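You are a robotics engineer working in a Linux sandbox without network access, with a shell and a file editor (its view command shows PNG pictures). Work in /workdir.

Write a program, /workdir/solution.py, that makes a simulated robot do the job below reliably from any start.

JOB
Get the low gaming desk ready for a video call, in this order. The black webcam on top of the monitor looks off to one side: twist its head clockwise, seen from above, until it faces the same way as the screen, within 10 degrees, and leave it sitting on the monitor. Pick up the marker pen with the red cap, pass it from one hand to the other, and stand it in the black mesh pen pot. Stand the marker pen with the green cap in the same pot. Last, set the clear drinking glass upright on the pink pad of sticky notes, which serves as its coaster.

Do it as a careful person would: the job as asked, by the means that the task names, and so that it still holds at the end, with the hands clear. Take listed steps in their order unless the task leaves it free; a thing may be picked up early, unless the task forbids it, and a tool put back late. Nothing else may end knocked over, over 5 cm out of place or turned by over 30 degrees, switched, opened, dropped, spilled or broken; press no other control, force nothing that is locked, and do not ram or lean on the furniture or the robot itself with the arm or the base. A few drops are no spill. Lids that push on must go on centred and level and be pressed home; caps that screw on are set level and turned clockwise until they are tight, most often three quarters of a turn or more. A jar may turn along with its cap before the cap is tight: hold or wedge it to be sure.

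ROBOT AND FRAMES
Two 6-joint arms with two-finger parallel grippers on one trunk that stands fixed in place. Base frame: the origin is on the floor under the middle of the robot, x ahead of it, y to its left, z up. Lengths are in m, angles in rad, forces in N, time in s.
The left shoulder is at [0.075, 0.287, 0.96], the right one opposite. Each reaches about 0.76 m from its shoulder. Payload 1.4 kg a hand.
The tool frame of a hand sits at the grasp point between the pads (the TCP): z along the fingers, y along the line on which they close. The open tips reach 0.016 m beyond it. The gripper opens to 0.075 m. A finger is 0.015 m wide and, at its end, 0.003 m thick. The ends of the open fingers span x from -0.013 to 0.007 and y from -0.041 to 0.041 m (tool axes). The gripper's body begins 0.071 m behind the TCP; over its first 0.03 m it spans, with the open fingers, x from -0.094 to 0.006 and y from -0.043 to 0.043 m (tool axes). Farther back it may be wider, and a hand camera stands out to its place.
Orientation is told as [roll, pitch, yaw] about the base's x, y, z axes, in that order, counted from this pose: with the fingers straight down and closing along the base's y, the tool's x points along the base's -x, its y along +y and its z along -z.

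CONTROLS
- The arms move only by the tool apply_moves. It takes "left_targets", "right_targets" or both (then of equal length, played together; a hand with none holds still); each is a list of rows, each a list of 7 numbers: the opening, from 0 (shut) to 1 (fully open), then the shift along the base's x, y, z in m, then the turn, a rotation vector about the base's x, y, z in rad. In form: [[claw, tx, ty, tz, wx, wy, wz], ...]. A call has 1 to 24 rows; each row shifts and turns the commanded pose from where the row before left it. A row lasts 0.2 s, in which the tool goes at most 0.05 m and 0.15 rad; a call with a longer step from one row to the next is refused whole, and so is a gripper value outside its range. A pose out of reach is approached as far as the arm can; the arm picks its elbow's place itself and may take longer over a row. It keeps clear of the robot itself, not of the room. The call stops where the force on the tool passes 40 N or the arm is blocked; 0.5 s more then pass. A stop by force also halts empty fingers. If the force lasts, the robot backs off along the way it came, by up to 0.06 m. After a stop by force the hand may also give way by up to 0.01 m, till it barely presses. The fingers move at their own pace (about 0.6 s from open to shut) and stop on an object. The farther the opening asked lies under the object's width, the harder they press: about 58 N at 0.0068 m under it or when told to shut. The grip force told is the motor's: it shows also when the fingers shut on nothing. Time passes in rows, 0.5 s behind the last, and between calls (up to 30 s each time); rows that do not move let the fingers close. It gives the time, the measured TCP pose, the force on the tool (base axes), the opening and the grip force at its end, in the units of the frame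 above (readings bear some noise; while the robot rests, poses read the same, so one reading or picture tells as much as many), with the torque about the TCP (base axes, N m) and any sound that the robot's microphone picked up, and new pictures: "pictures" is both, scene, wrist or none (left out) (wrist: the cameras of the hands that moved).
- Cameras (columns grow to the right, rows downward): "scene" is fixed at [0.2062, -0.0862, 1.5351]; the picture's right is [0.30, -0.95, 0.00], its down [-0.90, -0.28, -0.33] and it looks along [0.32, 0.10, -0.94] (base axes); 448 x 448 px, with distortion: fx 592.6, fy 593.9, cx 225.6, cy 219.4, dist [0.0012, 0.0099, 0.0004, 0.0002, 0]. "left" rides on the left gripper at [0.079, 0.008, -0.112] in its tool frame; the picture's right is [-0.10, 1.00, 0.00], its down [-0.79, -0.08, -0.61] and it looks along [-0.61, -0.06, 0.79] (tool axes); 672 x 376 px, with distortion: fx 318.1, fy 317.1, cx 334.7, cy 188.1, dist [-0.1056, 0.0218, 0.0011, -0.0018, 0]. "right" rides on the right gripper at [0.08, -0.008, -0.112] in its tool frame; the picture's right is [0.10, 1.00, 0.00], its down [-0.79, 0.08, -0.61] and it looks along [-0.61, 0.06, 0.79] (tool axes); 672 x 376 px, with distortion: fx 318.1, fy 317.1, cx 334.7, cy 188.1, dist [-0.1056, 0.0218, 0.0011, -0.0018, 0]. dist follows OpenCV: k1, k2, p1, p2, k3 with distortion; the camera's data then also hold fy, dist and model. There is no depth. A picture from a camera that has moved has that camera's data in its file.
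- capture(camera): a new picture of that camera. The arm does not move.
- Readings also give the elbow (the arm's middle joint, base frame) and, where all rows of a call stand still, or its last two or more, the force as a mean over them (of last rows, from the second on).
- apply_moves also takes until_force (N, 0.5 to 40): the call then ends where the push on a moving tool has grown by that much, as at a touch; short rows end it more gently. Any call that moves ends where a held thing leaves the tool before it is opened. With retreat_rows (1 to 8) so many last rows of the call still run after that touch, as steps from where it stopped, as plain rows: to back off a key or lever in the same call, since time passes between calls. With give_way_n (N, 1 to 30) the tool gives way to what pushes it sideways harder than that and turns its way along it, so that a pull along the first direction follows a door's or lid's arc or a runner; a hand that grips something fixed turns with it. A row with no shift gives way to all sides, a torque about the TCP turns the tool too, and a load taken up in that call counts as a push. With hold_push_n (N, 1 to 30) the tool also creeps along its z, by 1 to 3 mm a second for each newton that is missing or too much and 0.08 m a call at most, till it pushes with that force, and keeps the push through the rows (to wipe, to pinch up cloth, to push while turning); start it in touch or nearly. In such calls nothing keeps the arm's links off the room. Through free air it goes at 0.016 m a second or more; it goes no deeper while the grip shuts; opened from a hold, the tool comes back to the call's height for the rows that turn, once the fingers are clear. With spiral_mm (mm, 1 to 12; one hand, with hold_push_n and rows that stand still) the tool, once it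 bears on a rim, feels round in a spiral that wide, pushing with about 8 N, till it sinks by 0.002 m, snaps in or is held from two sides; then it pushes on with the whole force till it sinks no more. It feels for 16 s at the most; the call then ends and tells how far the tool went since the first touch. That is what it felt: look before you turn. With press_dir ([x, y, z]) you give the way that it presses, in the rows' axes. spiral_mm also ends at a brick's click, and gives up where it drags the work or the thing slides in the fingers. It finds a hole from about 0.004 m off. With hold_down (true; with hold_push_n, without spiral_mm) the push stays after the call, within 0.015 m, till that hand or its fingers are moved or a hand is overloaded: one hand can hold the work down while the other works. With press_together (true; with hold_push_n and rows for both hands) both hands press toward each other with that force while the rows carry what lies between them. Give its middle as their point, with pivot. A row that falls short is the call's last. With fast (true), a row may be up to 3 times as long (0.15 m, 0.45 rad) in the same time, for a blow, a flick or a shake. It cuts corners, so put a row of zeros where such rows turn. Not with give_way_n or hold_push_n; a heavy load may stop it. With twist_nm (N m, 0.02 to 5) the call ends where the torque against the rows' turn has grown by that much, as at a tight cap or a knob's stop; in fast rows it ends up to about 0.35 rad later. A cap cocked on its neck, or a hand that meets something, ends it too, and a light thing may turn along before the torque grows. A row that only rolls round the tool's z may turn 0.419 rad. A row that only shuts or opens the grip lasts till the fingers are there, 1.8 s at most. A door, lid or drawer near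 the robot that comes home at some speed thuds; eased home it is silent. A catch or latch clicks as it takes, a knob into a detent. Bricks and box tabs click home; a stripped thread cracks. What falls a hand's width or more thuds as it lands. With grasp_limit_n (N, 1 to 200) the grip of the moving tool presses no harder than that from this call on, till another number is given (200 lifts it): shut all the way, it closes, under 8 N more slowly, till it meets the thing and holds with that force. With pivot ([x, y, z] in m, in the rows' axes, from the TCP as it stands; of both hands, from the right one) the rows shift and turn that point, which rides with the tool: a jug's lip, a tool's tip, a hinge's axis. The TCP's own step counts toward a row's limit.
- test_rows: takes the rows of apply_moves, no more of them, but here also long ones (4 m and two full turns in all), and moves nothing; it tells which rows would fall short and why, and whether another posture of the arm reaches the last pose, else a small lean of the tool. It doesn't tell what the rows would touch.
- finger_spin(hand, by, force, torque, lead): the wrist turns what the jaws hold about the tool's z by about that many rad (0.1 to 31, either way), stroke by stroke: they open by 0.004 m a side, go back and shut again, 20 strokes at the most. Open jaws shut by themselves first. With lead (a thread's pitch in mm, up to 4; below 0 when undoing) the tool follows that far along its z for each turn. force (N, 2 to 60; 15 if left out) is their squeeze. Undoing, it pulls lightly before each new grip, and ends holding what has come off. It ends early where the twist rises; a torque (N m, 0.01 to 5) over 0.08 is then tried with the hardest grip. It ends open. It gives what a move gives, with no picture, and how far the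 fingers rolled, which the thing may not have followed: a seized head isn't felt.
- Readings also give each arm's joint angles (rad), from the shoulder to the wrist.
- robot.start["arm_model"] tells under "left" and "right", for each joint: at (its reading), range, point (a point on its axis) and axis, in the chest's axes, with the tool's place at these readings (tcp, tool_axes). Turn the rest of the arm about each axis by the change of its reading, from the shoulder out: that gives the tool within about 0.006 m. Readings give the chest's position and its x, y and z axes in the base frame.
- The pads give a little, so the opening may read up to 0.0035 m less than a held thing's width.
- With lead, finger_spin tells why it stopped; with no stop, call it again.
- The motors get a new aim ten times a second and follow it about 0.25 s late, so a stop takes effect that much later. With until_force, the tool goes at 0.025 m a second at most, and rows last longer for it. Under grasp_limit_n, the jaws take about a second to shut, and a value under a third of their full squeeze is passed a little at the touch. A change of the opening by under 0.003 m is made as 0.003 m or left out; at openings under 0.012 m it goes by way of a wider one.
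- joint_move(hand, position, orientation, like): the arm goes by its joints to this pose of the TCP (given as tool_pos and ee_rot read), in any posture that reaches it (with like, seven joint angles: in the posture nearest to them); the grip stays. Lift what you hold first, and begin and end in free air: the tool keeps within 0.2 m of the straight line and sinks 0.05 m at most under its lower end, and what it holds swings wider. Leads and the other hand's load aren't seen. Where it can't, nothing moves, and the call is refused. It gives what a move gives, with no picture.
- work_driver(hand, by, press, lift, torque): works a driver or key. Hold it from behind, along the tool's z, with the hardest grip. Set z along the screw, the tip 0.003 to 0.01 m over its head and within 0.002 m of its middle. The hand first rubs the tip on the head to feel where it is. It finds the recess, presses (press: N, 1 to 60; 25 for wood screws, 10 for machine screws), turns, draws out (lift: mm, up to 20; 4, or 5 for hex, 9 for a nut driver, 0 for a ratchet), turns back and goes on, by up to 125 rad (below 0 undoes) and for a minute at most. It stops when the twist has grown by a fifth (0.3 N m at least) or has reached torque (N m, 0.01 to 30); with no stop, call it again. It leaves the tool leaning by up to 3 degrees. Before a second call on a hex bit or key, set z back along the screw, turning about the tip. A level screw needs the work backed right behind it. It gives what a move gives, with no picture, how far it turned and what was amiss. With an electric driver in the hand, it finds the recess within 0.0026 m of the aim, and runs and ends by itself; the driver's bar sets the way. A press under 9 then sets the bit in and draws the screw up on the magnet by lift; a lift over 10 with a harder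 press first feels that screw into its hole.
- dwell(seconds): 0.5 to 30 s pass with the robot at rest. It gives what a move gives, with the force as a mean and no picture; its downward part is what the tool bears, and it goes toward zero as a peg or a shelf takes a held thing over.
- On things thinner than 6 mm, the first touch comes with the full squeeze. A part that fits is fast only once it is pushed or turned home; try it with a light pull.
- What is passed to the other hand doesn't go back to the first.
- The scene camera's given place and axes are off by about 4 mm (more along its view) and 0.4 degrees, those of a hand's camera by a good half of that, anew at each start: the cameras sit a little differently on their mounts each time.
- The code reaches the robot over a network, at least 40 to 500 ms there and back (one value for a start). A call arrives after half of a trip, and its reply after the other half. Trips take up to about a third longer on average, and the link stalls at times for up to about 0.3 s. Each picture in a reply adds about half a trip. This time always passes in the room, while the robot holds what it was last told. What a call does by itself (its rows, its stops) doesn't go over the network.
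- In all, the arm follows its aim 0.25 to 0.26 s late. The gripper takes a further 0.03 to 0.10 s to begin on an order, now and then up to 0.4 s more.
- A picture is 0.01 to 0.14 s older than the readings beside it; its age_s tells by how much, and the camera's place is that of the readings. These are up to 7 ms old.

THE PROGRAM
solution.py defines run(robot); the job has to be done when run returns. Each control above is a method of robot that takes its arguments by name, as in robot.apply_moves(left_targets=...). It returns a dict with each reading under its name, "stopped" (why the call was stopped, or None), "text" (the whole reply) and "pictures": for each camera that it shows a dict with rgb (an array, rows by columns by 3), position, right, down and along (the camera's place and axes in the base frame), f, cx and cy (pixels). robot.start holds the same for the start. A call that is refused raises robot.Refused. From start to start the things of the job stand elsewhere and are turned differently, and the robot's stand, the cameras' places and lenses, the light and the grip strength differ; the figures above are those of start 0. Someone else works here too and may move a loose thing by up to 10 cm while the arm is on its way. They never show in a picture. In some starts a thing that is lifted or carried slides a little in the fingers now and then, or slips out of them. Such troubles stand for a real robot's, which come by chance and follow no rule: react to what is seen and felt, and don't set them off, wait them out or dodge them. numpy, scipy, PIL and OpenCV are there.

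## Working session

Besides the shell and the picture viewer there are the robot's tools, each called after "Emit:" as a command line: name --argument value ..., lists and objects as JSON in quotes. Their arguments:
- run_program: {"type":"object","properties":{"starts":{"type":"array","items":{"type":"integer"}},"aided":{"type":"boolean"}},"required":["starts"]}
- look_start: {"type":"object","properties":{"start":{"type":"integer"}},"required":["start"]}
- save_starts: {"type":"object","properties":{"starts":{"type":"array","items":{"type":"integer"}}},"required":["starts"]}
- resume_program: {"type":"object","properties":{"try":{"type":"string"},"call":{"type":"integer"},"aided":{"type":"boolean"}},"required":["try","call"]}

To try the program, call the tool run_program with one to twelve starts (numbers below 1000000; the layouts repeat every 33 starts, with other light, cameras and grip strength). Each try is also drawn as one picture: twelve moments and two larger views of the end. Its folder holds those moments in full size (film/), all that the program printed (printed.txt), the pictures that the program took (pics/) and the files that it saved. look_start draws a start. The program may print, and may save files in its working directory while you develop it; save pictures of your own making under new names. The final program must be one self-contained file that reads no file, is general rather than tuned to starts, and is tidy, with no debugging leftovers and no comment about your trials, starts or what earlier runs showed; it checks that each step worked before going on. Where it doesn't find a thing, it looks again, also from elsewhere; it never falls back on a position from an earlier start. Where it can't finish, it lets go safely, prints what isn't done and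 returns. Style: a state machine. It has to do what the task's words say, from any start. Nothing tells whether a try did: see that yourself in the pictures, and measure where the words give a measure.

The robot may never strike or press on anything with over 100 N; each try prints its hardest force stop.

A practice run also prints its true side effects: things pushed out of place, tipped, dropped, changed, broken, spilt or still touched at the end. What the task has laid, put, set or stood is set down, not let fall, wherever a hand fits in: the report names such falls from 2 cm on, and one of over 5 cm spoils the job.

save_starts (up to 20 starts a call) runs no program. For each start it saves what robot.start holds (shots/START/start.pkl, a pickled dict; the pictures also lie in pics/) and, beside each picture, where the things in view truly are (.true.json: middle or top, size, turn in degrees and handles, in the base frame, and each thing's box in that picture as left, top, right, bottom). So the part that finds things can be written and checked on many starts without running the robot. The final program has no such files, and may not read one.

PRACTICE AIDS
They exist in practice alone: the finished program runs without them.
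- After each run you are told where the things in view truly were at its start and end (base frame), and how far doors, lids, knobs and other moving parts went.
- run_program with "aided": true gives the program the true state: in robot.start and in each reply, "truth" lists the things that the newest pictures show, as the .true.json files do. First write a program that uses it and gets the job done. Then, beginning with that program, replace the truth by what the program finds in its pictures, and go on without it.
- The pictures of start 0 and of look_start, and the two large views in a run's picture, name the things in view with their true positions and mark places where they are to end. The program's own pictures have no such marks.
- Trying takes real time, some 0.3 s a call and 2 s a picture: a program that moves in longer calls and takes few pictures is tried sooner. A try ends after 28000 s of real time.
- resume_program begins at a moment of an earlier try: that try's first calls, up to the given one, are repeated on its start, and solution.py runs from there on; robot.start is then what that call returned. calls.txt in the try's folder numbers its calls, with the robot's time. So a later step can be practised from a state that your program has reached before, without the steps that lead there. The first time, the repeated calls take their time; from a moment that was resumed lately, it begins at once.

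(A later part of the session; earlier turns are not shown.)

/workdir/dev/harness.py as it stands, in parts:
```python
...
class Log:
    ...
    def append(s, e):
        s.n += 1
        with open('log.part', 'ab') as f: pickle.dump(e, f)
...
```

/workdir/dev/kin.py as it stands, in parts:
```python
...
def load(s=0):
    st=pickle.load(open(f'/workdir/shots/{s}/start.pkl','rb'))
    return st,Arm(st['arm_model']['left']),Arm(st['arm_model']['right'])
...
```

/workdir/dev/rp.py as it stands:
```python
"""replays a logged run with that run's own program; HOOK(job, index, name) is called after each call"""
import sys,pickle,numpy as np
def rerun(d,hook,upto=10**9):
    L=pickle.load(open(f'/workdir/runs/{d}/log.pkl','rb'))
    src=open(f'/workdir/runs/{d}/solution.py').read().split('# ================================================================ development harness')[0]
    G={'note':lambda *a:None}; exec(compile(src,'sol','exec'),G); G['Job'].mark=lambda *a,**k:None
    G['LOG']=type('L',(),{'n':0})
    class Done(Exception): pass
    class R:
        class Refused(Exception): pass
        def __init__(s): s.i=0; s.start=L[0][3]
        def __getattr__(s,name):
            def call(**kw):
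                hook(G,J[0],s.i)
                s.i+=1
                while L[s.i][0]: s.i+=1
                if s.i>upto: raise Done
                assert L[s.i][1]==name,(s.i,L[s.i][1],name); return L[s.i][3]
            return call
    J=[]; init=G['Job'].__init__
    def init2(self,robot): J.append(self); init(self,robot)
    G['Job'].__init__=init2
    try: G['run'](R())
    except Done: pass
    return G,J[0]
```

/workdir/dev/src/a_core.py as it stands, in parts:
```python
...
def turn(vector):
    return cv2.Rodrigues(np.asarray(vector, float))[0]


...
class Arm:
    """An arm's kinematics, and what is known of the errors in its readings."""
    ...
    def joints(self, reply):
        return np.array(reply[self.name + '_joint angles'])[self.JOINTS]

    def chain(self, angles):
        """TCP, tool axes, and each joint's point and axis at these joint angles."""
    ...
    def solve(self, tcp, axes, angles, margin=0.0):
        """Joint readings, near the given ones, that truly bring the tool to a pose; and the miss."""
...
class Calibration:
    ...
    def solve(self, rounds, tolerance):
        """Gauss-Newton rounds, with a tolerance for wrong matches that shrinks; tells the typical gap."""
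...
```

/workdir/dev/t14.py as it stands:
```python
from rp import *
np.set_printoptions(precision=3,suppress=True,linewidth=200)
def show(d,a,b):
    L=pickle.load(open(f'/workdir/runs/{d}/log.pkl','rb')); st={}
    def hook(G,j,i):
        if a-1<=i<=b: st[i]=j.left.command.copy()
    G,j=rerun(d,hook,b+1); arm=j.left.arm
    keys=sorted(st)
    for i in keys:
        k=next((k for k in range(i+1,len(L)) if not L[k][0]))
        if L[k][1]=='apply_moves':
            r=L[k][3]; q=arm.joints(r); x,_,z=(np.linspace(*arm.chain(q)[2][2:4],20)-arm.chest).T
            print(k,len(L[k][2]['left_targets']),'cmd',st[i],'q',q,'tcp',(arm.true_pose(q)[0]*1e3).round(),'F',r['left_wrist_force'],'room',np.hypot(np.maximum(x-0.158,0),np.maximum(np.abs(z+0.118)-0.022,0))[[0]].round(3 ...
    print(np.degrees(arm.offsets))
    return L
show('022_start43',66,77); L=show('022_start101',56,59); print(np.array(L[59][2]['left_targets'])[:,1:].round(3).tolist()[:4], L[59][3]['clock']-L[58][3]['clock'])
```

```bash
cd /workdir/dev; sed -n 300,600p src/d_job.py; cat dbg.py; cat build.sh
```

```text
            raise Trouble('the pen was not seen in the hand')
        self.hold = hold

    def taking_pose(self):
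        """The right hand's pose on the raised end of the pen that the left hand holds."""
        pose = self.left.pose()
        pen = pen_in_hand(self.hold, pose)
        axis = pen[3:] * np.sign(pen[5])
        along = max(PEN_LENGTH / 2 - 0.02, (pose[0] - pen[:3]) @ axis + 0.04)
        return pen[:3] + along * axis, attitude(np.degrees(np.arctan2(-axis[1], -axis[0])), np.degrees(np.arccos(axis[2])) + 15)

    def pass_pen(self):
        left, right = self.left, self.right
        tilt = 135 + np.degrees(self.hold[3]) % 180 - 180
        left.move((np.array([max(self.screen[0] - 0.17, 0.345), 0.02, self.level + 0.235]), attitude(-90, tilt)), pace=CALM)
        self.check_held(left)
        views, pose = [left.look()], self.taking_pose()
        right.opening = 0.04
        self.travel(right, (pose[0] + [-0.03, -0.09, 0.03], attitude(52, 32)))
        views.append(right.look())
        right.move(backed(pose, 0.07, 0.02))
        views.append(right.look())
        self.fit_hold(views)
        pose = self.taking_pose()
        right.creep(pose, 0.05, 2)
        right.settle(pose, 0.0015, 2)
        self.mark('take', 'right', pose)  #dbg
        right.grip(0, 30)
        self.check_held(right)
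        self.holder, self.hold = right, hold_of(pen_in_hand(self.hold, left.pose()), right.pose())
        left.grip(0.05)
        left.move(backed(left.pose(), 0.05), pace=CALM)
        self.mark('taken', 'right')  #dbg
        self.check_held(right)
        return 'stand_pen'

    def standing_pose(self, yaw, lean, ahead, aside):
        """The right hand's pose, and the pen's, with the pen's foot on the pot's floor and its top leaning back."""
        forward = heading(np.radians(yaw))
        axes = attitude(yaw, lean + (np.degrees(self.hold[3]) + 90) % 180 - 90)
        pen = pen_in_hand(self.hold * [1, 0, 1, 1], (np.zeros(3), axes))
        foot = self.pot + ahead * forward + aside * np.cross(UP, forward) - (POT_DEPTH - 0.002) * UP
        tcp = foot + PEN_LENGTH / 2 * np.sign(pen[5]) * pen[3:] - pen[:3]
        return (tcp, axes), np.r_[tcp + pen[:3], pen[3:]]

    def way_into_pot(self, yaw, lean, ahead, aside):
        """The hand's and the pen's poses on the way down: upright over the pot, and leaning ever more within it."""
        for height, share in ((0.145, 0), (0.1, 0), (0.07, 0.3), (0.035, 0.7), (0.012, 1), (0.0, 1)):
            pose, pen = self.standing_pose(yaw, share * lean, ahead - height * np.tan(np.radians(lean)), aside)
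            yield backed(pose, 0, height), pen + np.r_[height * UP, 0, 0, 0]

    def plan_standing(self):
        """The way to stand the pen that leaves the most room, and leans it away from the glass and the pad."""
        things = np.r_[vessel_balls(self.pot), vessel_balls(self.glass), pen_balls(self.other_pen())]

        def room(pose, pen):
            return gap(np.r_[pen_balls(pen), hand_balls(*pose, 0.028)], things)

        def merit(way, places):
            top = self.pot[:2] - 0.06 * heading(np.radians(way[0]))[:2]
            return min(0.008, *(room(*place) for place in places)) + 1e-4 * way[1] \
                + 0.04 * min(norm(top - self.pad[:2]), norm(top - self.glass[:2]))

        ways = grid(np.arange(-30, 61, 15), [11, 17], np.arange(-0.012, 0.021, 0.004), np.arange(-0.024, 0.025, 0.003))
        ways = sorted(ways, key=lambda way: -merit(way, [self.standing_pose(*way)]))[:400]
        for way in sorted(ways, key=lambda way: -merit(way, self.way_into_pot(*way))):
            poses = [pose for pose, _ in self.way_into_pot(*way)]
            if self.right.can_follow(*poses):
                note('way', way * [1, 1, 1e3, 1e3], 'room', [round(1e3 * room(*p), 1).item() for p in self.way_into_pot(*way)])  #dbg
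                return poses
        raise Trouble('the pot is out of reach')

    def stand_pen(self):
        left, right = self.left, self.right
        self.look_at(left, self.pot + [0, 0.03, 0], *WATCH)
        right.move(self.plan_standing()[0], pace=CALM)
        self.check_held(right)
        views = [left.look(), right.look()]
        self.fit_hold(views)
        pot, rating = self.pot_in(views[:1])
        note('pot', pot * 1000, round(rating, 2))  #dbg
        if rating < 0.3:
            raise Trouble('the pot was not seen')
        if norm(pot - self.pot) > 0.01:
            self.pot = pot
            return self.again('stand_pen')
        self.lower_pen()
        return 'check_pen'

    def lower_pen(self):
        right, poses = self.right, self.plan_standing()
        right.move(*poses[:2], pace=CALM)
        right.settle(poses[1], 0.0015)
        for index, pose in enumerate(poses[2:]):
            right.move(pose, pace=CALM, free=index == 0)
        self.mark('in', 'right', pose)  #dbg
        right.grip(0.028)
        self.holder = None
        right.move(backed(pose, 0.012, 0.03), poses[0], pace=CALM)

    def check_pen(self):
        views = [self.look_at(self.left, self.pot + [0, 0.03, 0], *WATCH)]
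        for look in ((0, 5, 0.17), (-50, 25, 0.17), (-90, 30, 0.17)):
            views.append(self.look_at(self.right, self.pot, *look))
            pot, rating = self.pot_in(views)
            pen, pen_rating = find_potted_pen(views, pot, self.colour)
            note('check', pot * 1000, round(rating, 2), pen * 1000, round(pen_rating, 2), round(cap_rating(views, pen, self.colour), 2))  #dbg
            self.mark('checked', 'right')  #dbg
            if rating > 0.3 and pen_rating > 0.4 and cap_rating(views, pen, self.colour) > 0.5:
                self.pot, self.pens[self.colour] = pot, pen
                return self.next_step()
        return self.again('find_pen')

    # ------------------------------------------------------------ glass

    def find_glass(self):
        """Finds the glass and the pad, and so also checks whether the one stands on the other."""
        hand = self.left if self.glass[1] > MIDDLE_Y else self.right
        self.glass = self.seek('glass', hand, self.glass, lambda views: find_glass(views, self.area, self.level, self.pot), 0.4)[0]
        self.pad = self.seek('pad', self.right, self.pad, lambda views: find_pad(views, self.area, self.level), 0.5)[0]
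        self.mark('gfound', 'right')  #dbg
        if norm(self.glass - self.place_on_pad()) < 0.009:
            return self.next_step()
        return 'pick_glass'

    def place_on_pad(self):
        return np.r_[self.pad[:2], self.level + PAD_HEIGHT + GLASS_HEIGHT]

    def glass_grip(self, hand, rim, yaw, tilt, depth):
        """The pose that pinches the glass's wall on the hand's own side, the TCP so deep under the rim."""
        side, forward = 1 if hand is self.left else -1, heading(np.radians(yaw))
        return (rim[:3] + side * (GLASS_RADIUS - 0.0015) * np.cross(UP, forward) - 0.004 * forward - depth * UP,
                turn(-side * GLASS_TAPER * forward) @ attitude(yaw, tilt))

    def glass_grips(self, hand, rim, ways):
        """Those of the ways to pinch the glass at a place that a hand reaches, the best first."""
        things = np.vstack([vessel_balls(self.pot), *map(pen_balls, self.pens.values())])
        rooms = np.array([min(gap(hand_balls(*backed(self.glass_grip(hand, rim, *way), back), GLASS_OPENING), things)
                              for back in (0, 0.015, 0.03)) for way in ways])
        merits = np.minimum(rooms, 0.015) - 5e-5 * np.abs(ways[:, 0]) - 1e-4 * np.abs(ways[:, 1] - 30) + 2 * ways[:, 2]
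        return (ways[index] for index in np.argsort(-merits)
                if rooms[index] > 0.002 and hand.reaches(*self.glass_grip(hand, rim, *ways[index]), 0.012))

    def carry_poses(self, hand, start, taking, goal, setting):
        """The poses of a carry, from taking the glass to setting it down: over the pens, unless it is a short one."""
        first, last = self.glass_grip(hand, start, *taking), self.glass_grip(hand, goal, *setting)
        top = max(self.level + 0.24 * (norm(goal - start) > 0.07), first[0][2] + 0.02, last[0][2] + 0.02)
        return first, (np.r_[first[0][:2], top], first[1]), (np.r_[last[0][:2], top], last[1]), last

    def plan_carry(self, hand, start, goal, depths=PINCH_DEPTHS[:1]):
        """The ways in which a hand takes the glass at one place and sets it at another; None if it can't."""
        yaws = np.arange(-45, 46, 7.5)
        for taking in self.glass_grips(hand, start, grid(yaws, np.arange(10, 41, 5), depths)):
            pose = self.glass_grip(hand, start, *taking)
            if hand.can_follow(*self.way_to(hand, backed(pose, 0.04, 0.06)), backed(pose, 0.04), pose, margin=0.012):
                for setting in self.glass_grips(hand, goal, grid(yaws, taking[1:2], taking[2:])):
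                    poses = self.carry_poses(hand, start, taking, goal, setting)
                    if hand.can_follow(backed(pose, 0, 0.12), *poses, margin=0.012):
                        return hand, taking, goal, setting
        return None

    def halfway_place(self):
        """A free place for the glass on the way to the pad, as little nearer the desk's edge as the right hand needs."""
        y = max(self.pot[1] + 0.092, self.glass[1] - 0.15)
        nearest = max(min(self.glass[0], self.pot[0], self.pad[0]) - 0.005, self.glass[0] - 0.015)
        for x in np.linspace(self.glass[0], nearest, 3):
            place = np.array([x, y, self.level + GLASS_HEIGHT])
            if self.plan_carry(self.right, place + [0.004, 0.004, 0], self.place_on_pad(), PINCH_DEPTHS[:2]):
                break
        return place

    def plan_glass(self):
        """Straight to the pad where a hand reaches both places well, else first to a place nearer the right hand."""
        on_pad = self.place_on_pad()
        plan = self.plan_carry(self.right, self.glass + [0.002, 0.002, 0], on_pad) or self.plan_carry(self.left, self.glass, on_pad)
        if not plan and self.glass[1] > self.pot[1] + 0.105:
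            plan = self.plan_carry(self.left, self.glass, self.halfway_place())
        plan = plan or self.plan_carry(self.right, self.glass + [0.002, 0.002, 0], on_pad, PINCH_DEPTHS) \
            or self.plan_carry(self.right, self.glass, on_pad, PINCH_DEPTHS)
        if not plan:
            raise Trouble('the glass cannot be brought to the pad')
        return plan

    def pick_glass(self):
        self.make_way(self.left)
        self.make_way(self.right)
        hand, self.taking, self.goal, self.setting = self.plan_glass()
        note('plan', hand.name, self.taking * [1, 1, 1e3], self.goal * 1000, self.setting[0])  #dbg
        pose = self.glass_grip(hand, self.glass, *self.taking)
        hand.opening = GLASS_OPENING
        self.travel(hand, backed(pose, 0.04, 0.06))
        hand.move(backed(pose, 0.04), pace=CALM)
        view = hand.look()
        glass, rating = find_vessel(rate_glass, [view], around(self.glass, 0.012), self.glass[2])
        note('near', glass * 1000, round(rating, 2))  #dbg
        if rating < 0.3:
            raise Trouble('the glass is not where it was seen')
        self.glass = glass
        pose = self.glass_grip(hand, self.glass, *self.taking)
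        hand.creep(pose, 0.04, 3)
        hand.settle(pose, 0.0015, 2)
        self.mark('gat', hand.name, pose)  #dbg
        hand.grip(0, 40)
        self.mark('ggrip', hand.name, pose)  #dbg
        self.check_held(hand)
        self.holder, self.taken_at = hand, pose
        hand.load_at = (self.glass - GLASS_HEIGHT / 2 * UP - pose[0]) @ pose[1]
        hand.move(backed(pose, 0, 0.002), pace=SLOW, free=False, load=GLASS_WEIGHT)
        hand.move(backed(pose, 0, 0.02), pace=SLOW)
        self.mark('gup', hand.name, backed(pose, 0, 0.02))  #dbg
        self.check_held(hand)
        return 'set_glass'

    def set_glass(self):
        hand = self.holder
        (top, _), *way, pose = self.carry_poses(hand, self.glass, self.taking, self.goal, self.setting)[1:]
        tcp, axes = hand.pose()
        hand.move((np.r_[tcp[:2], top[2]], axes), *way, backed(pose, 0, 0.02), pace=CALM)
        self.mark('ghover', hand.name, backed(pose, 0, 0.02))  #dbg
        self.check_held(hand)
        hand.settle(backed(pose, 0, 0.012), 0.0015)
        self.mark('glow', hand.name, backed(pose, 0, 0.012))  #dbg
        self.set_down(hand, pose)
        self.glass = self.goal
        return self.again('find_glass')

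    def set_down(self, hand, pose):
        """Lowers what a hand holds till the desk bears it, and lets go."""
        hand.move(pose, pace=SLOW, free=False)
        self.mark('gdown', hand.name, pose)  #dbg
        hand.move(backed(pose, 0, -0.002), pace=SLOW, free=False, load=0.0)
        self.mark('grest', hand.name, pose)  #dbg
        hand.grip(hand.width + 0.011)
        self.holder = None
        hand.move(backed(pose, 0.015, 0.03), backed(pose, 0.02, 0.08), pace=CALM)
        self.mark('gout', hand.name)  #dbg

    # ------------------------------------------------------------ trouble, and ending

    def free_hands(self):
        """Draws back each hand that holds nothing."""
        if self.first_state == 'survey':
            self.left.arm.trust_readings()
            self.right.arm.trust_readings()
        if self.holder and not self.holds(self.holder):
            self.holder = None
        if self.first_state == 'find_webcam' and self.left.pose()[0][0] > self.screen[0] - 0.05:
            self.leave_webcam(self.left.pose())
        for hand in (self.right, self.left):
            if hand is not self.holder:
                hand.load = 0.0
                hand.grip(hand.width + 0.011)
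                self.make_way(hand)

    def recover(self):
        """Goes on with the thing that is still held; else looks how the step stands."""
        last_holder = self.holder
        self.free_hands()
        if not self.holder:
            return 'check_pen' if self.colour and last_holder is self.right else self.first_state
        if not self.colour:
            return 'set_glass'
        tcp, axes = self.holder.pose()
        self.holder.move((np.r_[tcp[:2], self.level + 0.26], axes), pace=CALM)
        return 'pass_pen' if self.holder is self.left else 'stand_pen'

    def withdraw(self):
        self.free_hands()
        return self.next_step()

    def give_up(self):
        """Puts down what is held: where it was taken, or in the glass if it is a pen that has changed hands."""
        print('Not done:', '; '.join(step[0] for step in self.steps))
        self.free_hands()
        if self.holder is self.right and self.colour:
            self.pot = self.glass + 0.01 * UP
            self.lower_pen()
        elif self.holder:
            self.holder.move(*self.way_to(self.holder, backed(self.taken_at, 0, 0.02)), pace=CALM)
            self.set_down(self.holder, self.taken_at)
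        self.free_hands()
        return None


def run(robot):
    job = Job(robot)
    state = job.first_state
    while state:
        note('==', state, 'call', LOG.n)  #dbg
        try:
            state = getattr(job, state)()
        except (Trouble, robot.Refused) as trouble:
            print(f'{state}: {trouble}')
            note('TROUBLE', trouble); job.mark('trouble', 'left'); job.mark('trouble', 'right'); job.mark('trouble', 'left', None, 'scene')  #dbg
            state = None if state == 'give_up' else job.again('recover')
def short(t):
    return f"{t['name'][:3]}{(np.array(t['centre'])*1000).round().astype(int).tolist()}".replace(' ', '') + (f" now {t['now']}" if 'now' in t else f" y{t['yaw']:.0f} t{t['tilt']}")
NAMES = lambda tag: ['webcam head', 'webcam'] if tag[0] == 'h' else ['tumbler', 'sticky notes', 'pen pot'] if tag[0] == 'g' else ['marker pen']
def mark(self, tag, n='left', goal=None, camera=None):
    self.robot.tag = tag
    r = self.robot.capture(camera=camera or n)
    h = getattr(self, n)
    o = [tag, n[0], (h.pose()[0] * 1000).round(1), 'w', round(h.width * 1000, 1), 'g', self.reply[n + '_gripper_force']]
    if goal is not None: o += ['miss', h.miss(*goal) * [1e3, 1e3, 1e3, 57, 57, 57]]
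    o += [short(t) for t in r.get('truth') or [] if t['name'] in NAMES(tag)]
    o += [l for l in self.reply['text'].split('\n') if 'sound' in l]
    note(*o); self.robot.tag = ''
Job.mark = mark
#!/bin/bash
# usage: build.sh [experiment files...]   (no args: the final program)
cd /workdir/dev
if [ $# -eq 0 ]; then cat src/*.py | grep -v '#dbg$' > ../solution.py; else cat src/*.py harness.py "$@" > ../solution.py; fi
python3 -m py_compile ../solution.py && rm -rf ../__pycache__
```

```bash
cd /workdir/dev; sed -i "s/    G\['LOG'\]=type('L',(),{'n':0})/    G['LOG']=type('L',(),{'n':0}); G['MISSES']=[]/" rp.py; time python3 t14.py; cat harness.py; cat ../runs/022_start43/notes.txt | cut -c1-260
```

```text
pick_pen: the left hand is held back
66 15 cmd [ 0.524  1.515  1.848 -0.499  1.221 -1.023] q [ 0.518  1.51   1.843 -0.489  1.213 -1.031] tcp [326. 124. 483.] F [-0.8, 0.9, 2.8] room [0.186]
68 11 cmd [ 0.568  1.636  1.695 -0.476  1.23  -0.985] q [ 0.562  1.632  1.682 -0.466  1.222 -0.993] tcp [329. 107. 452.] F [-0.5, 1.6, 2.6] room [0.163]
70 4 cmd [ 0.575  1.654  1.671 -0.481  1.23  -0.978] q [ 0.572  1.648  1.653 -0.457  1.225 -0.986] tcp [330. 102. 448.] F [-0.2, 0.1, 2.1] room [0.159]
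71 4 cmd [ 0.566  1.654  1.679 -0.489  1.216 -0.98 ] q [ 0.565  1.649  1.662 -0.469  1.222 -0.984] tcp [330. 105. 447.] F [1.4, -1.1, 2.4] room [0.16]
72 4 cmd [ 0.573  1.655  1.685 -0.489  1.217 -0.988] q [ 0.571  1.653  1.669 -0.48   1.222 -0.988] tcp [326. 105. 446.] F [0.4, -1.1, 1.0] room [0.159]
73 3 cmd [ 0.568  1.63   1.687 -0.472  1.218 -0.978] q [ 0.567  1.651  1.667 -0.454  1.22  -0.99 ] tcp [323. 108. 446.] F [-0.9, -0.5, -3.7] room [0.159]
74 3 cmd [ 0.572  1.629  1.69  -0.485  1.229 -0.976] q [ 0.569  1.648  1.676 -0.469  1.223 -0.981] tcp [323. 107. 447.] F [0.6, 0.3, -2.5] room [0.16]
75 5 cmd [ 0.584  1.688  1.624 -0.465  1.231 -0.967] q [ 0.581  1.681  1.611 -0.454  1.225 -0.974] tcp [330.  98. 439.] F [0.1, 1.1, 3.2] room [0.153]
76 5 cmd [ 0.595  1.726  1.575 -0.472  1.234 -0.956] q [ 0.583  1.695  1.569 -0.433  1.227 -0.963] tcp [337.  94. 437.] F [-2.3, 3.8, 14.5] room [0.151]
77 8 cmd [ 0.611  1.777  1.524 -0.462  1.237 -0.944] q [ 0.588  1.702  1.513 -0.396  1.269 -0.944] tcp [351.  90. 436.] F [-0.1, 6.9, 22.9] room [0.15]


# ================================================================ development harness
import pickle, traceback, time, os
np.set_printoptions(precision=1, suppress=True, linewidth=170)
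class Log:
    n = 0
    def append(s, e):
        s.n += 1
        with open('log.part', 'ab') as f: pickle.dump(e, f)
LOG = Log(); MISSES = []
def note(*a):
    with open('notes.txt', 'a') as f: f.write(' '.join(str(x) for x in a) + '\n')
class Spy:
    def __init__(s, robot):
        s._r = robot; s.start = robot.start; s.Refused = robot.Refused; s.tag = ''
        LOG.append(('start', 'start', {}, robot.start))
    def __getattr__(s, name):
        f = getattr(s._r, name)
        def call(**kw):
            r = f(**kw); LOG.append((s.tag, name, kw, r)); return r
        return call
main = run
def run(robot):
    spy = Spy(robot)
    try:
        main(spy)
    except Exception:
        print(traceback.format_exc()[-700:])
    finally:
        note('misses', sorted(MISSES)[-3:], sorted(MISSES, key=lambda m: m[1])[-3:])
        with open('log.part', 'rb') as f: L = [pickle.load(f) for _ in range(LOG.n)]
        pickle.dump(L, open('log.pkl', 'wb')); os.remove('log.part')
== survey call 1
survey [529.   20.3 489.6] [ 338.5 -146.4  324.9] 0.94 [336.  -51.2 409.2] 0.63 [339.   85.4 403.2] [328.3  87.1 411.7] [351.9  87.5 411.7]
== find_webcam call 36
head [551.   96.4 737.8] 38.4 [0.68, 0.8]
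head l [439.   29.  850.2] w 74.9 g 0.1 web[563,96,739] now 40.0 web[569,96,695] y-90 t3
== twist_webcam call 41
head [551.5  96.1 738.7] 40.1 [0.64, 0.79, 0.02, 0.68]
hgrip l [553.9  93.8 744.9] w 26.7 g 15.5 miss [-3.9  1.  -2.2  0.2  0.7 -0.2] web[562,95,739] now 39.4 web[569,96,695] y-89 t3
== find_webcam call 54
head [551.6  96.2 738.1] -3.3 [0.81, 0.84]
head l [438.9  29.5 852.2] w 74.9 g 0.1 web[563,95,739] now -1.9 web[569,95,695] y-90 t3
== find_pen call 59
seek pen [327.7  88.3 412.7] [  0.7 -57.3  -0.8] 1.04
== pick_pen call 65
near [ 327.4   88.1  412.7    3.9 -999.9  -16.5] [1.02]
near [ 327.3   88.3  412.7    3.8 -999.8  -17.5] [0.96]
TROUBLE the left hand is held back
trouble l [351.2  89.9 435.8] w 23.8 g 0.1 mar[357,87,410] y-89 t75 mar[374,87,410] y-89 t38
trouble r [ 342.9 -317.3  865.9] w 4.0 g 0.0 mar[346,87,411] y-89 t53 mar[374,88,410] y-90 t34
trouble l [351.2  89.9 435.8] w 23.8 g 0.1 mar[328,89,410] y-93 t49 mar[358,89,411] y-87 t75
== recover call 81
== find_pen call 84
seek pen [272.5  23.3 307.2] [-4.3 52.6 22.4] 0.61
seek pen [272.7  33.2 305.9] [-0.8 57.2  3.7] 0.59
seek pen [273.8 -80.9 372.1] [-6.9 45.9 33.6] 0.58
seek pen [273.6  80.4 311. ] [ 1.6 54.6 17.3] 0.58
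seek pen [272.3   9.8 299.7] [  0.7 -55.6  13.8] 0.59
seek pen [272.6   7.8 308.7] [-0.5 57.2  3.8] 0.6
seek pen [273.7  25.3 309. ] [-1.7 55.8 12.8] 0.61
seek pen [295.9  37.  315.7] [-2.5 55.9 12.4] 0.62
TROUBLE the pen was not found
trouble l [337.  161.6 570.2] w 74.9 g 0.1 mar[277,89,10] y-60 t54 mar[342,89,410] y-85 t18
trouble r [ 349.4 -289.9  659.3] w 74.6 g 0.1 mar[277,89,10] y-60 t54 mar[342,89,410] y-85 t18
trouble l [337.  161.6 570.2] w 74.9 g 0.1 mar[277,89,10] y-60 t54 mar[342,89,410] y-85 t18
== recover call 116
== find_pen call 119
seek pen [273.5   6.6 373.8] [  9.  -36.2 -43.5] 0.65
seek pen [274.4   5.1 368.4] [  7.8 -40.3 -40. ] 0.6
seek pen [267.9   1.8 388.2] [  2.2 -49.4 -29. ] 0.56
seek pen [270.9  19.7 433.1] [ 8.3 42.1 38. ] 0.61
seek pen [272.4   8.7 299.3] [  0.9 -55.4  14.5] 0.59
seek pen [294.2 139.  329.9] [ -0.8  54.5 -17.8] 0.59
seek pen [273.9  20.9 309.3] [-1.7 55.4 14.7] 0.61
seek pen [297.   35.1 321.1] [  1.9 -54.9 -16.4] 0.63
TROUBLE the pen was not found
trouble l [336.7 163.9 569. ] w 74.9 g 0.1 mar[277,89,10] y-60 t54 mar[342,89,410] y-85 t18
trouble r [ 349.8 -289.3  660.4] w 74.6 g 0.2 mar[277,89,10] y-60 t54 mar[342,89,410] y-85 t18
trouble l [336.7 163.9 569. ] w 74.9 g 0.1 mar[277,89,10] y-60 t54 mar[342,89,410] y-85 t18
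== recover call 151
== find_pen call 154
seek pen [275.7  -0.1 365. ] [  9.  -36.1 -43.6] 0.65
seek pen [297.7  39.9 307.5] [  2.5 -56.1 -11.3] 0.62
seek pen [271.8 -90.2 394. ] [-6.2 47.7 31.2] 0.58
seek pen [270.8  23.2 435.4] [ 8.5 42.1 37.9] 0.62
seek pen [272.3   4.6 301.1] [  1.  -56.   12.3] 0.59
seek pen [294.6 136.9 330. ] [ -0.7  54.6 -17.5] 0.59
seek pen [274.7  17.8 315.6] [ 3.3 54.7 16.8] 0.6
seek pen [296.9  17.7 312.2] [  1.6 -57.1  -4.2] 0.6
TROUBLE the pen was not found
trouble l [337.1 162.2 569.9] w 74.9 g 0.0 mar[277,89,10] y-60 t54 mar[342,89,410] y-85 t18
trouble r [ 347.6 -290.1  659.7] w 74.6 g 0.1 mar[277,89,10] y-60 t54 mar[342,89,410] y-85 t18
trouble l [337.1 162.2 569.9] w 74.9 g 0.0 mar[277,89,10] y-60 t54 mar[342,89,410] y-85 t18
== recover call 186
== find_pen call 189
seek pen [274.7   3.5 369.5] [  9.  -36.4 -43.3] 0.65
seek pen [297.7  75.7 325.6] [  3.1   7.5 -56.7] 0.63
seek pen [ 267.7 -110.8  384. ] [-8.1 48.1 30. ] 0.62
seek pen [270.4  -8.6 407.4] [ -3.2 -42.8 -37.9] 0.57
seek pen [272.8  -2.9 307.2] [  0.7 -56.9   6.8] 0.61
seek pen [273.1   1.8 308.7] [-1.  57.   5.4] 0.6
seek pen [ 282.9 -150.8  338.7] [  2.  -53.5 -20.4] 0.6
seek pen [296.   38.9 318.1] [-2.4 55.9 12.4] 0.62
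TROUBLE the pen was not found
trouble l [337.5 162.7 570.1] w 74.9 g 0.1 mar[277,89,10] y-60 t54 mar[342,89,410] y-85 t18
trouble r [ 351.  -289.7  659.4] w 74.6 g 0.1 mar[277,89,10] y-60 t54 mar[342,89,410] y-85 t18
trouble l [337.5 162.7 570.1] w 74.9 g 0.1 mar[277,89,10] y-60 t54 mar[342,89,410] y-85 t18
== recover call 221
== find_pen call 224
seek pen [274.3   3.  370.9] [  8.9 -36.5 -43.2] 0.66
seek pen [ 284.7 -180.2  309.3] [  3.  -53.6 -20.2] 0.64
seek pen [268.    2.3 388.5] [  2.  -49.4 -29. ] 0.56
seek pen [270.4  -8.2 406.7] [ -2.7 -43.1 -37.7] 0.58
seek pen [272.5   8.1 298.8] [  1.1 -55.4  14.5] 0.59
seek pen [274.4  13.  317.2] [ 2.6 55.6 13.6] 0.57
seek pen [274.   23.2 309.6] [-1.9 55.1 15.5] 0.61
seek pen [297.1  21.2 322. ] [  1.7 -54.1 -18.7] 0.62
TROUBLE the pen was not found
trouble l [336.7 162.8 569. ] w 74.9 g 0.0 mar[277,89,10] y-60 t54 mar[342,89,410] y-85 t18
trouble r [ 350.5 -289.8  661.1] w 74.6 g 0.0 mar[277,89,10] y-60 t54 mar[342,89,410] y-85 t18
trouble l [336.7 162.8 569. ] w 74.9 g 0.0 mar[277,89,10] y-60 t54 mar[342,89,410] y-85 t18
== recover call 256
== find_pen call 259
seek pen [272.9   8.4 377.1] [  9.  -36.5 -43.2] 0.64
seek pen [297.6  30.1 310.9] [ -0.6 -56.9  -6.4] 0.59
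seek pen [271.1 -88.  395.9] [-6.2 47.6 31.3] 0.58
seek pen [267.3   0.6 388.3] [  1.  -48.7 -30.1] 0.56
seek pen [272.8  -2.9 306.9] [  0.1 -56.4  10.2] 0.61
seek pen [274.6  10.6 316.7] [ 2.4 56.2 11.1] 0.58
seek pen [274.8  20.3 314.6] [ 2.6 54.8 16.5] 0.61
seek pen [297.3  23.8 322.2] [  1.7 -54.4 -17.8] 0.61
TROUBLE the pen was not found
trouble l [335.9 163.2 570.2] w 74.9 g 0.0 mar[277,89,10] y-60 t54 mar[342,89,410] y-85 t18
trouble r [ 349.1 -289.   660.3] w 74.6 g 0.0 mar[277,89,10] y-60 t54 mar[342,89,410] y-85 t18
trouble l [335.9 163.2 570.2] w 74.9 g 0.0 mar[277,89,10] y-60 t54 mar[342,89,410] y-85 t18
== give_up call 291
misses [(6.3, 6.3, 76), (14.2, 14.2, 77), (30.7, 30.7, 78)] [(6.3, 6.3, 76), (14.2, 14.2, 77), (30.7, 30.7, 78)]
peak 316876Traceback (most recent call last):
  File "/workdir/dev/t14.py", line 16, in <module>
    show('022_start43',66,77); L=show('022_start101',56,59); print(np.array(L[59][2]['left_targets'])[:,1:].round(3).tolist()[:4], L[59][3]['clock']-L[58][3]['clock'])
    ~~~~^^^^^^^^^^^^^^^^^^^^^
  File "/workdir/dev/t14.py", line 13, in show
    print(k,len(L[k][2]['left_targets']),'cmd',st[i],'q',q,'tcp',(arm.true_pose(q)[0]*1e3).round(),'F',r['left_wrist_force'],'room',np.hypot(np.maximum(x-0.158,0),np.maximum(np.abs(z+0.118)-0.022,0))[[0]].round(3))
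                ~~~~~~~^^^^^^^^^^^^^^^^
KeyError: 'left_targets'

real	0m32.902s
user	0m39.660s
sys	0m2.557s
```

```bash
cd /workdir/dev; cat lag2.py; cat lib.py | head -60; ls ../runs | tr '\n' ' '; df -h /workdir | tail -1; nproc
```

```text
exec(open('lib.py').read())
def trace(d):
    log=pickle.load(open(d+'/log.pkl','rb')); st=log[0][3]
    A={h:Arm(h,st) for h in('left','right')}; out=[]
    aim={h:A[h].chain(A[h].joints(st))[:2] for h in A}; qc={h:A[h].joints(st) for h in A}; qm=dict(qc)
    for i,(tag,name,kw,r) in enumerate(log):
        if name!='apply_moves': continue
        for h in A:
            if h+'_targets' not in kw: continue
            path=[qc[h]]
            for row in kw[h+'_targets']:
                aim[h]=(aim[h][0]+row[1:4],turn(row[4:])@aim[h][1]); path.append(A[h].solve(*aim[h],path[-1])[0])
            qc[h]=path[-1]; q=A[h].joints(r)
            out.append((i,tag,h,np.array(path),q,q-qm[h],r[h+'_wrist_force'])); qm[h]=q
    return out
if __name__=='__main__':
    import collections
    for d in sys.argv[1:]:
        T=trace(d); S=collections.defaultdict(list)
        for i,tag,h,path,q,dq,F in T[:24]:
            k=max(0,len(path)-4); last=path[-1]-path[k]
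            for j in range(6):
                if abs(last[j])>0.04: S[h,j,int(np.sign(last[j]))].append((q-path[-1])[j]*1000)
        for h in('left','right'):
            print(d[-7:],h,' | '.join(' '.join('%5.1f~%3.1f'%(np.mean(S[h,j,s]),np.std(S[h,j,s])) if S[h,j,s] else '    -    ' for s in(1,-1)) for j in range(6)))
    for i,tag,h,path,q,dq,F in T[22:]:
        print(i,h[0],len(path)-1,'cmd',((path[-1]-path[0])*1000).round().astype(int),'moved',(dq*1000).round().astype(int),'lag',((q-path[-1])*1000).round().astype(int))
import sys,glob,pickle,time,os
for f in sorted(glob.glob('/workdir/dev/src/[a-c]_*.py')): exec(compile(open(f).read(),f,'exec'))
np.set_printoptions(precision=1,suppress=True,linewidth=170)
def truths(log):
    th={}
    for _,r in log:
        for t in r.get('truth',[]) or []:
            n=t['name']
            if n=='marker pen': continue
            th.setdefault(n,t)
    return th
def load005(d,use=None):
    log=pickle.load(open(d+'/log.pkl','rb')); st=log[0][1]
    arms={h:Arm(h,st) for h in('left','right')}; V={}
    for tag,r in log[1:]:
        for c in r.get('pictures',{}):
            if c!='scene':
                V[tag]=View(arms[c],r)
                if tag in('web_far','calR'):
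                    m=camera_mount(V[tag]); arms[c].mount=m if m is not None else np.zeros(3)
    cal=Calibration(list(arms.values()))
    for tag,v in V.items():
        v.update()
        cal.add(v)
    gap=cal.solve(20,0.1)
    for v in V.values(): v.update()
    return V,arms,cal,truths(log),gap
def loadrun(d,skip=()):
    log=pickle.load(open(d+'/log.pkl','rb')); st=log[0][3]
    arms={h:Arm(h,st) for h in('left','right')}; V={}; last=st; th={}
    for tag,name,kw,r in log:
        for t in r.get('truth') or []: th.setdefault(t['name'],t)
        if name=='capture':
            c=kw['camera']; V[tag]=View(arms[c],{**last,**r})
            if tag[1]=='0':
                m=camera_mount(V[tag]); 
                if m is None: print('no mount',tag)
                else: arms[c].mount=m
                V[tag].update()
        elif 'left_width' in r: last=r
    return V,arms,th
def evaluate(V,th):
    G=np.array(th['tumbler']['centre']);P=np.array(th['pen pot']['centre'])+[0,0,0.049];W=np.array(th['webcam head']['centre']);N=np.array(th['sticky notes']['centre'])+[0,0,.005]
    low=[v for t,v in V.items() if t[1] in'356']; high=[v for t,v in V.items() if t[1] in'01']
    f,s=search(lambda q:rate(rate_head,high,q,unit([0.05,0,1])),grid(*[W[i]+np.arange(-.016,.017,.004) for i in range(3)],[0.7]),[.003]*3+[.1],2)
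    o=['head',(f[:3]-W)*1000,np.degrees(f[3]).round(1),round(s,2)]
    f,s=search(lambda q:rate(rate_pot,low,q),grid(*[P[i]+np.arange(-.018,.019,.003) for i in range(3)]),[.002]*3,2); o+=['pot',(f-P)*1000,round(s,2)]
    f,s=climb(lambda q:rate(rate_pad,low,q),np.r_[N,0],[.008]*3+[.1],20); o+=['pad',(f[:3]-N)*1000,round(s,2)]
    c=G+[-.012,0,.055]; f,s=climb(lambda q:rate(rate_pen,low,q,red),np.r_[c,-np.pi/2,0],[.005]*3+[.05,.03],20); o+=['pen',(f[:3]-c)*1000,np.degrees(f[3:]),round(s,2)]
    print('   ',*o)
def replay(d,tags=None):
    """calibrated views of a run: list of (index, tag, view, reply, truth)"""
    import fnmatch
    if not d.startswith('/'): d=glob.glob('/workdir/runs/'+d)[0]
    log=pickle.load(open(d+'/log.pkl','rb')); st=log[0][3]
    arms={h:Arm(h,st) for h in('left','right')}; cal=Calibration(list(arms.values())); last=st; out=[]; got=set()
    for i,(tag,name,kw,r) in enumerate(log):
        if name=='capture' and kw['camera']!='scene':
            c=kw['camera']; v=View(arms[c],{**last,**r})
            if c not in got and v.width>0.07:
002_start1 004_start0 005_start13 005_start2 005_start20 005_start22 005_start27 005_start4 005_start5 005_start8 006_start2 006_start4 007_start13 007_start2 007_start22 007_start5 008_start2 008_start22 009_start2 009_start22 010_start22 011_start2 011_start22 012_start22 013_start2 013_start7 014_start2 014_start7 015_start10 015_start2 015_start3 015_start7 016_start3 017_start0 017_start1 017_start11 017_start12 017_start3 017_start4 017_start5 017_start6 017_start8 017_start9 018_start3 019_start13 019_start14 019_start15 019_start16 019_start17 019_start18 019_start19 019_start20 019_start21 019_start23 019_start4 019_start8 020_start17 020_start21 020_start24 020_start25 020_start26 020_start28 020_start29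 020_start30 020_start31 020_start32 021_start24 022_start101 022_start105 022_start24 022_start35 022_start38 022_start39 022_start40 022_start43 022_start68 022_start72 /dev/vda        252G  7.1G   75G   9% /
2
```

```bash
cd /workdir; grep -h "^at l" runs/0{19,20,21,22}_*/notes.txt | sed 's/mar\[.*//' | awk '{$1=$1};1' | sed 's/.*miss//' | tr '\n' ' ' | cut -c1-4000
```

```text
 [-1.9 -0.3 -0.2 -0. -0.2 -0. ]  [-2.3 1.3 -1.1 0.1 -0.1 0. ]  [ 0. 0.7 0.3 0.2 -0.3 0.1]  [-0.7 0.4 0.1 0.1 0.1 0.2]  [-0.8 0.6 -0.7 0.2 0.3 0. ]  [-1.1 -1. -0.2 0.2 0.2 -0. ]  [ 0.7 -0.4 -0.2 -0. -0.3 -0.2]  [-0.7 0.6 0.2 0.2 -0. 0. ]  [ 0.6 -0.4 0.2 0.1 -0.1 -0.1]  [ 0.4 -0.5 -0.5 0.1 0. -0.1]  [ 0. -0.6 0.8 0.1 -0. 0.1]  [ 0.7 -0.6 0.3 0. -0. -0. ]  [ 0.8 -0.6 0.5 -0.1 -0.3 0.1]  [ 0.1 -0.7 0.4 -0.1 0. 0.2]  [ 0.6 -0.3 -0.5 0.1 -0. 0.1]  [-0.6 -1.4 -0.3 -0.4 -0.2 -0.3]  [-0.4 0.3 0.1 0.2 0.2 0. ]  [-0.5 1.9 -0.5 0.1 -0.3 -0. ]  [ 0.8 -1.6 0.4 -0.2 -0.1 -0.2]  [-0.5 -0.1 -0.2 0.1 0. -0.2]  [ 0.2 2. -0.3 0.2 -0.1 0. ]  [ 0.1 0.1 -0.2 -0. 0. 0.1]  [-3.6 0.2 -2.1 0.5 -0.1 -0.3]  [-5.5 2.3 -3.6 0.8 0.3 -0.3]  [-1.6 0.3 0.6 0.1 0.3 -0.3]  [-1.1 0.6 -0.7 0.1 -0.1 0. ]  [-0.4 0.7 0.6 0.1 0. 0.2]  [ 0.7 -0.6 0.3 0. -0.1 -0. ]  [-0.1 -0.9 -0.3 0.1 -0.1 -0.1]  [ 0.2 -0.5 0.1 -0.3 0.2 -0.4]  [-2.2 1.6 -0.8 -0. 0.2 0.2]  [-2.9 1.6 -1.9 0. 0.2 -0.2]  [-0.5 -0.7 0.1 -0.2 0. 0.1]  [ 1.1 -0.3 -0.3 -0. -0.2 -0.1]  [-0.5 1.1 -0.8 0.2 -0.2 0.1]  [-1.5 2.5 0.4 0. 0.2 0.1]  [ 0.5 -0.4 -0.6 0.3 -0. 0.2]  [-0.4 -0.2 0.1 0.2 -0. -0.1]  [-1. -0.6 0.2 0. -0.2 -0.1]  [-1.9 1.6 -1. -0. -0.2 -0. ]  [ 1.3 -0.6 0.3 -0.3 0.1 -0.3]  [-0.3 1.2 -0.9 0.2 0.2 -0.1]  [-0.3 -0.2 -0.4 -0.2 -0.1 0.1]  [-0.5 0.6 0.7 0.1 0.2 -0.2]  [ 0.3 0. 1.4 0.2 -0.1 0.2]  [ 0.3 -0.3 -0.3 0. -0.3 0. ]  [ 0.1 -0.2 -0.9 0. -0.2 0.2]  [ 3. -1.6 0.5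 -0. -0.3 -0.3]  [-0.3 0.1 0.1 0.1 -0. -0.2]  [-2.6 0.3 -0.7 0.1 0.4 -0.2]  [-0.5 1.1 -0.6 -0. -0.2 0. ]  [ 1.2 -1.3 0.5 0. 0.1 -0.1]  [ 0.2 0.5 0.1 -0.2 -0.4 0. ]  [-1.2 -0.5 0.1 0.1 -0. 0.1]  [-0.3 -0.2 -0.4 -0.1 -0.2 -0.2]  [-0.5 0.2 0.4 0. 0.2 -0.1]  [ 0.9 0.8 -0.4 -0.1 0. -0.2]  [-0.6 0.3 -0.6 -0. -0. -0.3] 
```

```bash
cd /workdir/dev; cat > ds.py <<'E'
exec(open('lib.py').read())
import re
def trace(d):
    log=pickle.load(open(d+'/log.pkl','rb')); st=log[0][3]
    states=[(int(m[2]),m[1]) for m in re.finditer(r'== (\w+) call (\d+)',open(d+'/notes.txt').read())]
    A={h:Arm(h,st) for h in('left','right')}; out=[]
    for a in A.values(): a.low=a.stops[0].copy()
    aim={h:A[h].chain(A[h].joints(st))[:2] for h in A}; qc={h:A[h].joints(st) for h in A}; qm=dict(qc)
    for i,(tag,name,kw,r) in enumerate(log):
        if name!='apply_moves': continue
        if r['stopped'] or any('out of reach' in k for k in r): break
        for h in A:
            if h+'_targets' not in kw: continue
            path=[qc[h]]
            for row in kw[h+'_targets']:
                aim[h]=(aim[h][0]+row[1:4],turn(row[4:])@aim[h][1]); path.append(A[h].solve(*aim[h],path[-1])[0])
            qc[h]=path[-1]; q=A[h].joints(r)
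            tcp,_,p,ax=A[h].chain(q)
            out.append(dict(i=i,state=[s for n,s in states if n<=i][-1],h=h,path=np.array(path),q=q,q0=qm[h],F=r[h+'_wrist_force'],J=np.cross(ax,tcp-p).T,tcp=tcp,open=kw[h+'_targets'][-1][0],w=r[h+'_width'])); qm[h]=q
    return out,A
D={}
for d in sorted(glob.glob('/workdir/runs/019*')+glob.glob('/workdir/runs/02*')):
    D[d.split('/')[-1]]=trace(d)[0]
pickle.dump(D,open('ds.pkl','wb'))
E
time python3 ds.py
cat > ds2.py <<'E'
import pickle,numpy as np,sys
D=pickle.load(open('ds.pkl','rb'))
def show(d,h,states):
    for c in D[d]:
        if c['h']==h and c['state'] in states:
            p=c['path']; k=max(0,len(p)-4)
            print('%3d %-9s %2d'%(c['i'],c['state'][:9],len(p)-1),'|'.join('%5d %5d %4d'%(1e3*(p[-1]-p[0])[j],1e3*(c['q']-c['q0'])[j],1e3*(p[-1]-c['q'])[j]) for j in range(6)))
if __name__=='__main__': show(sys.argv[1],sys.argv[2],sys.argv[3:])
E
python3 ds2.py 022_start43 left survey find_webcam twist_webcam find_pen pick_pen
```

```text
Traceback (most recent call last):
  File "/workdir/dev/ds.py", line 23, in <module>
    D[d.split('/')[-1]]=trace(d)[0]
                        ~~~~~^^^
  File "/workdir/dev/ds.py", line 4, in trace
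    log=pickle.load(open(d+'/log.pkl','rb')); st=log[0][3]
                    ~~~~^^^^^^^^^^^^^^^^^^^
FileNotFoundError: [Errno 2] No such file or directory: '/workdir/runs/019_start17/log.pkl'

real	0m5.707s
user	0m5.616s
sys	0m0.243s
Traceback (most recent call last):
  File "/workdir/dev/ds2.py", line 2, in <module>
    D=pickle.load(open('ds.pkl','rb'))
                  ~~~~^^^^^^^^^^^^^^^
FileNotFoundError: [Errno 2] No such file or directory: 'ds.pkl'
```

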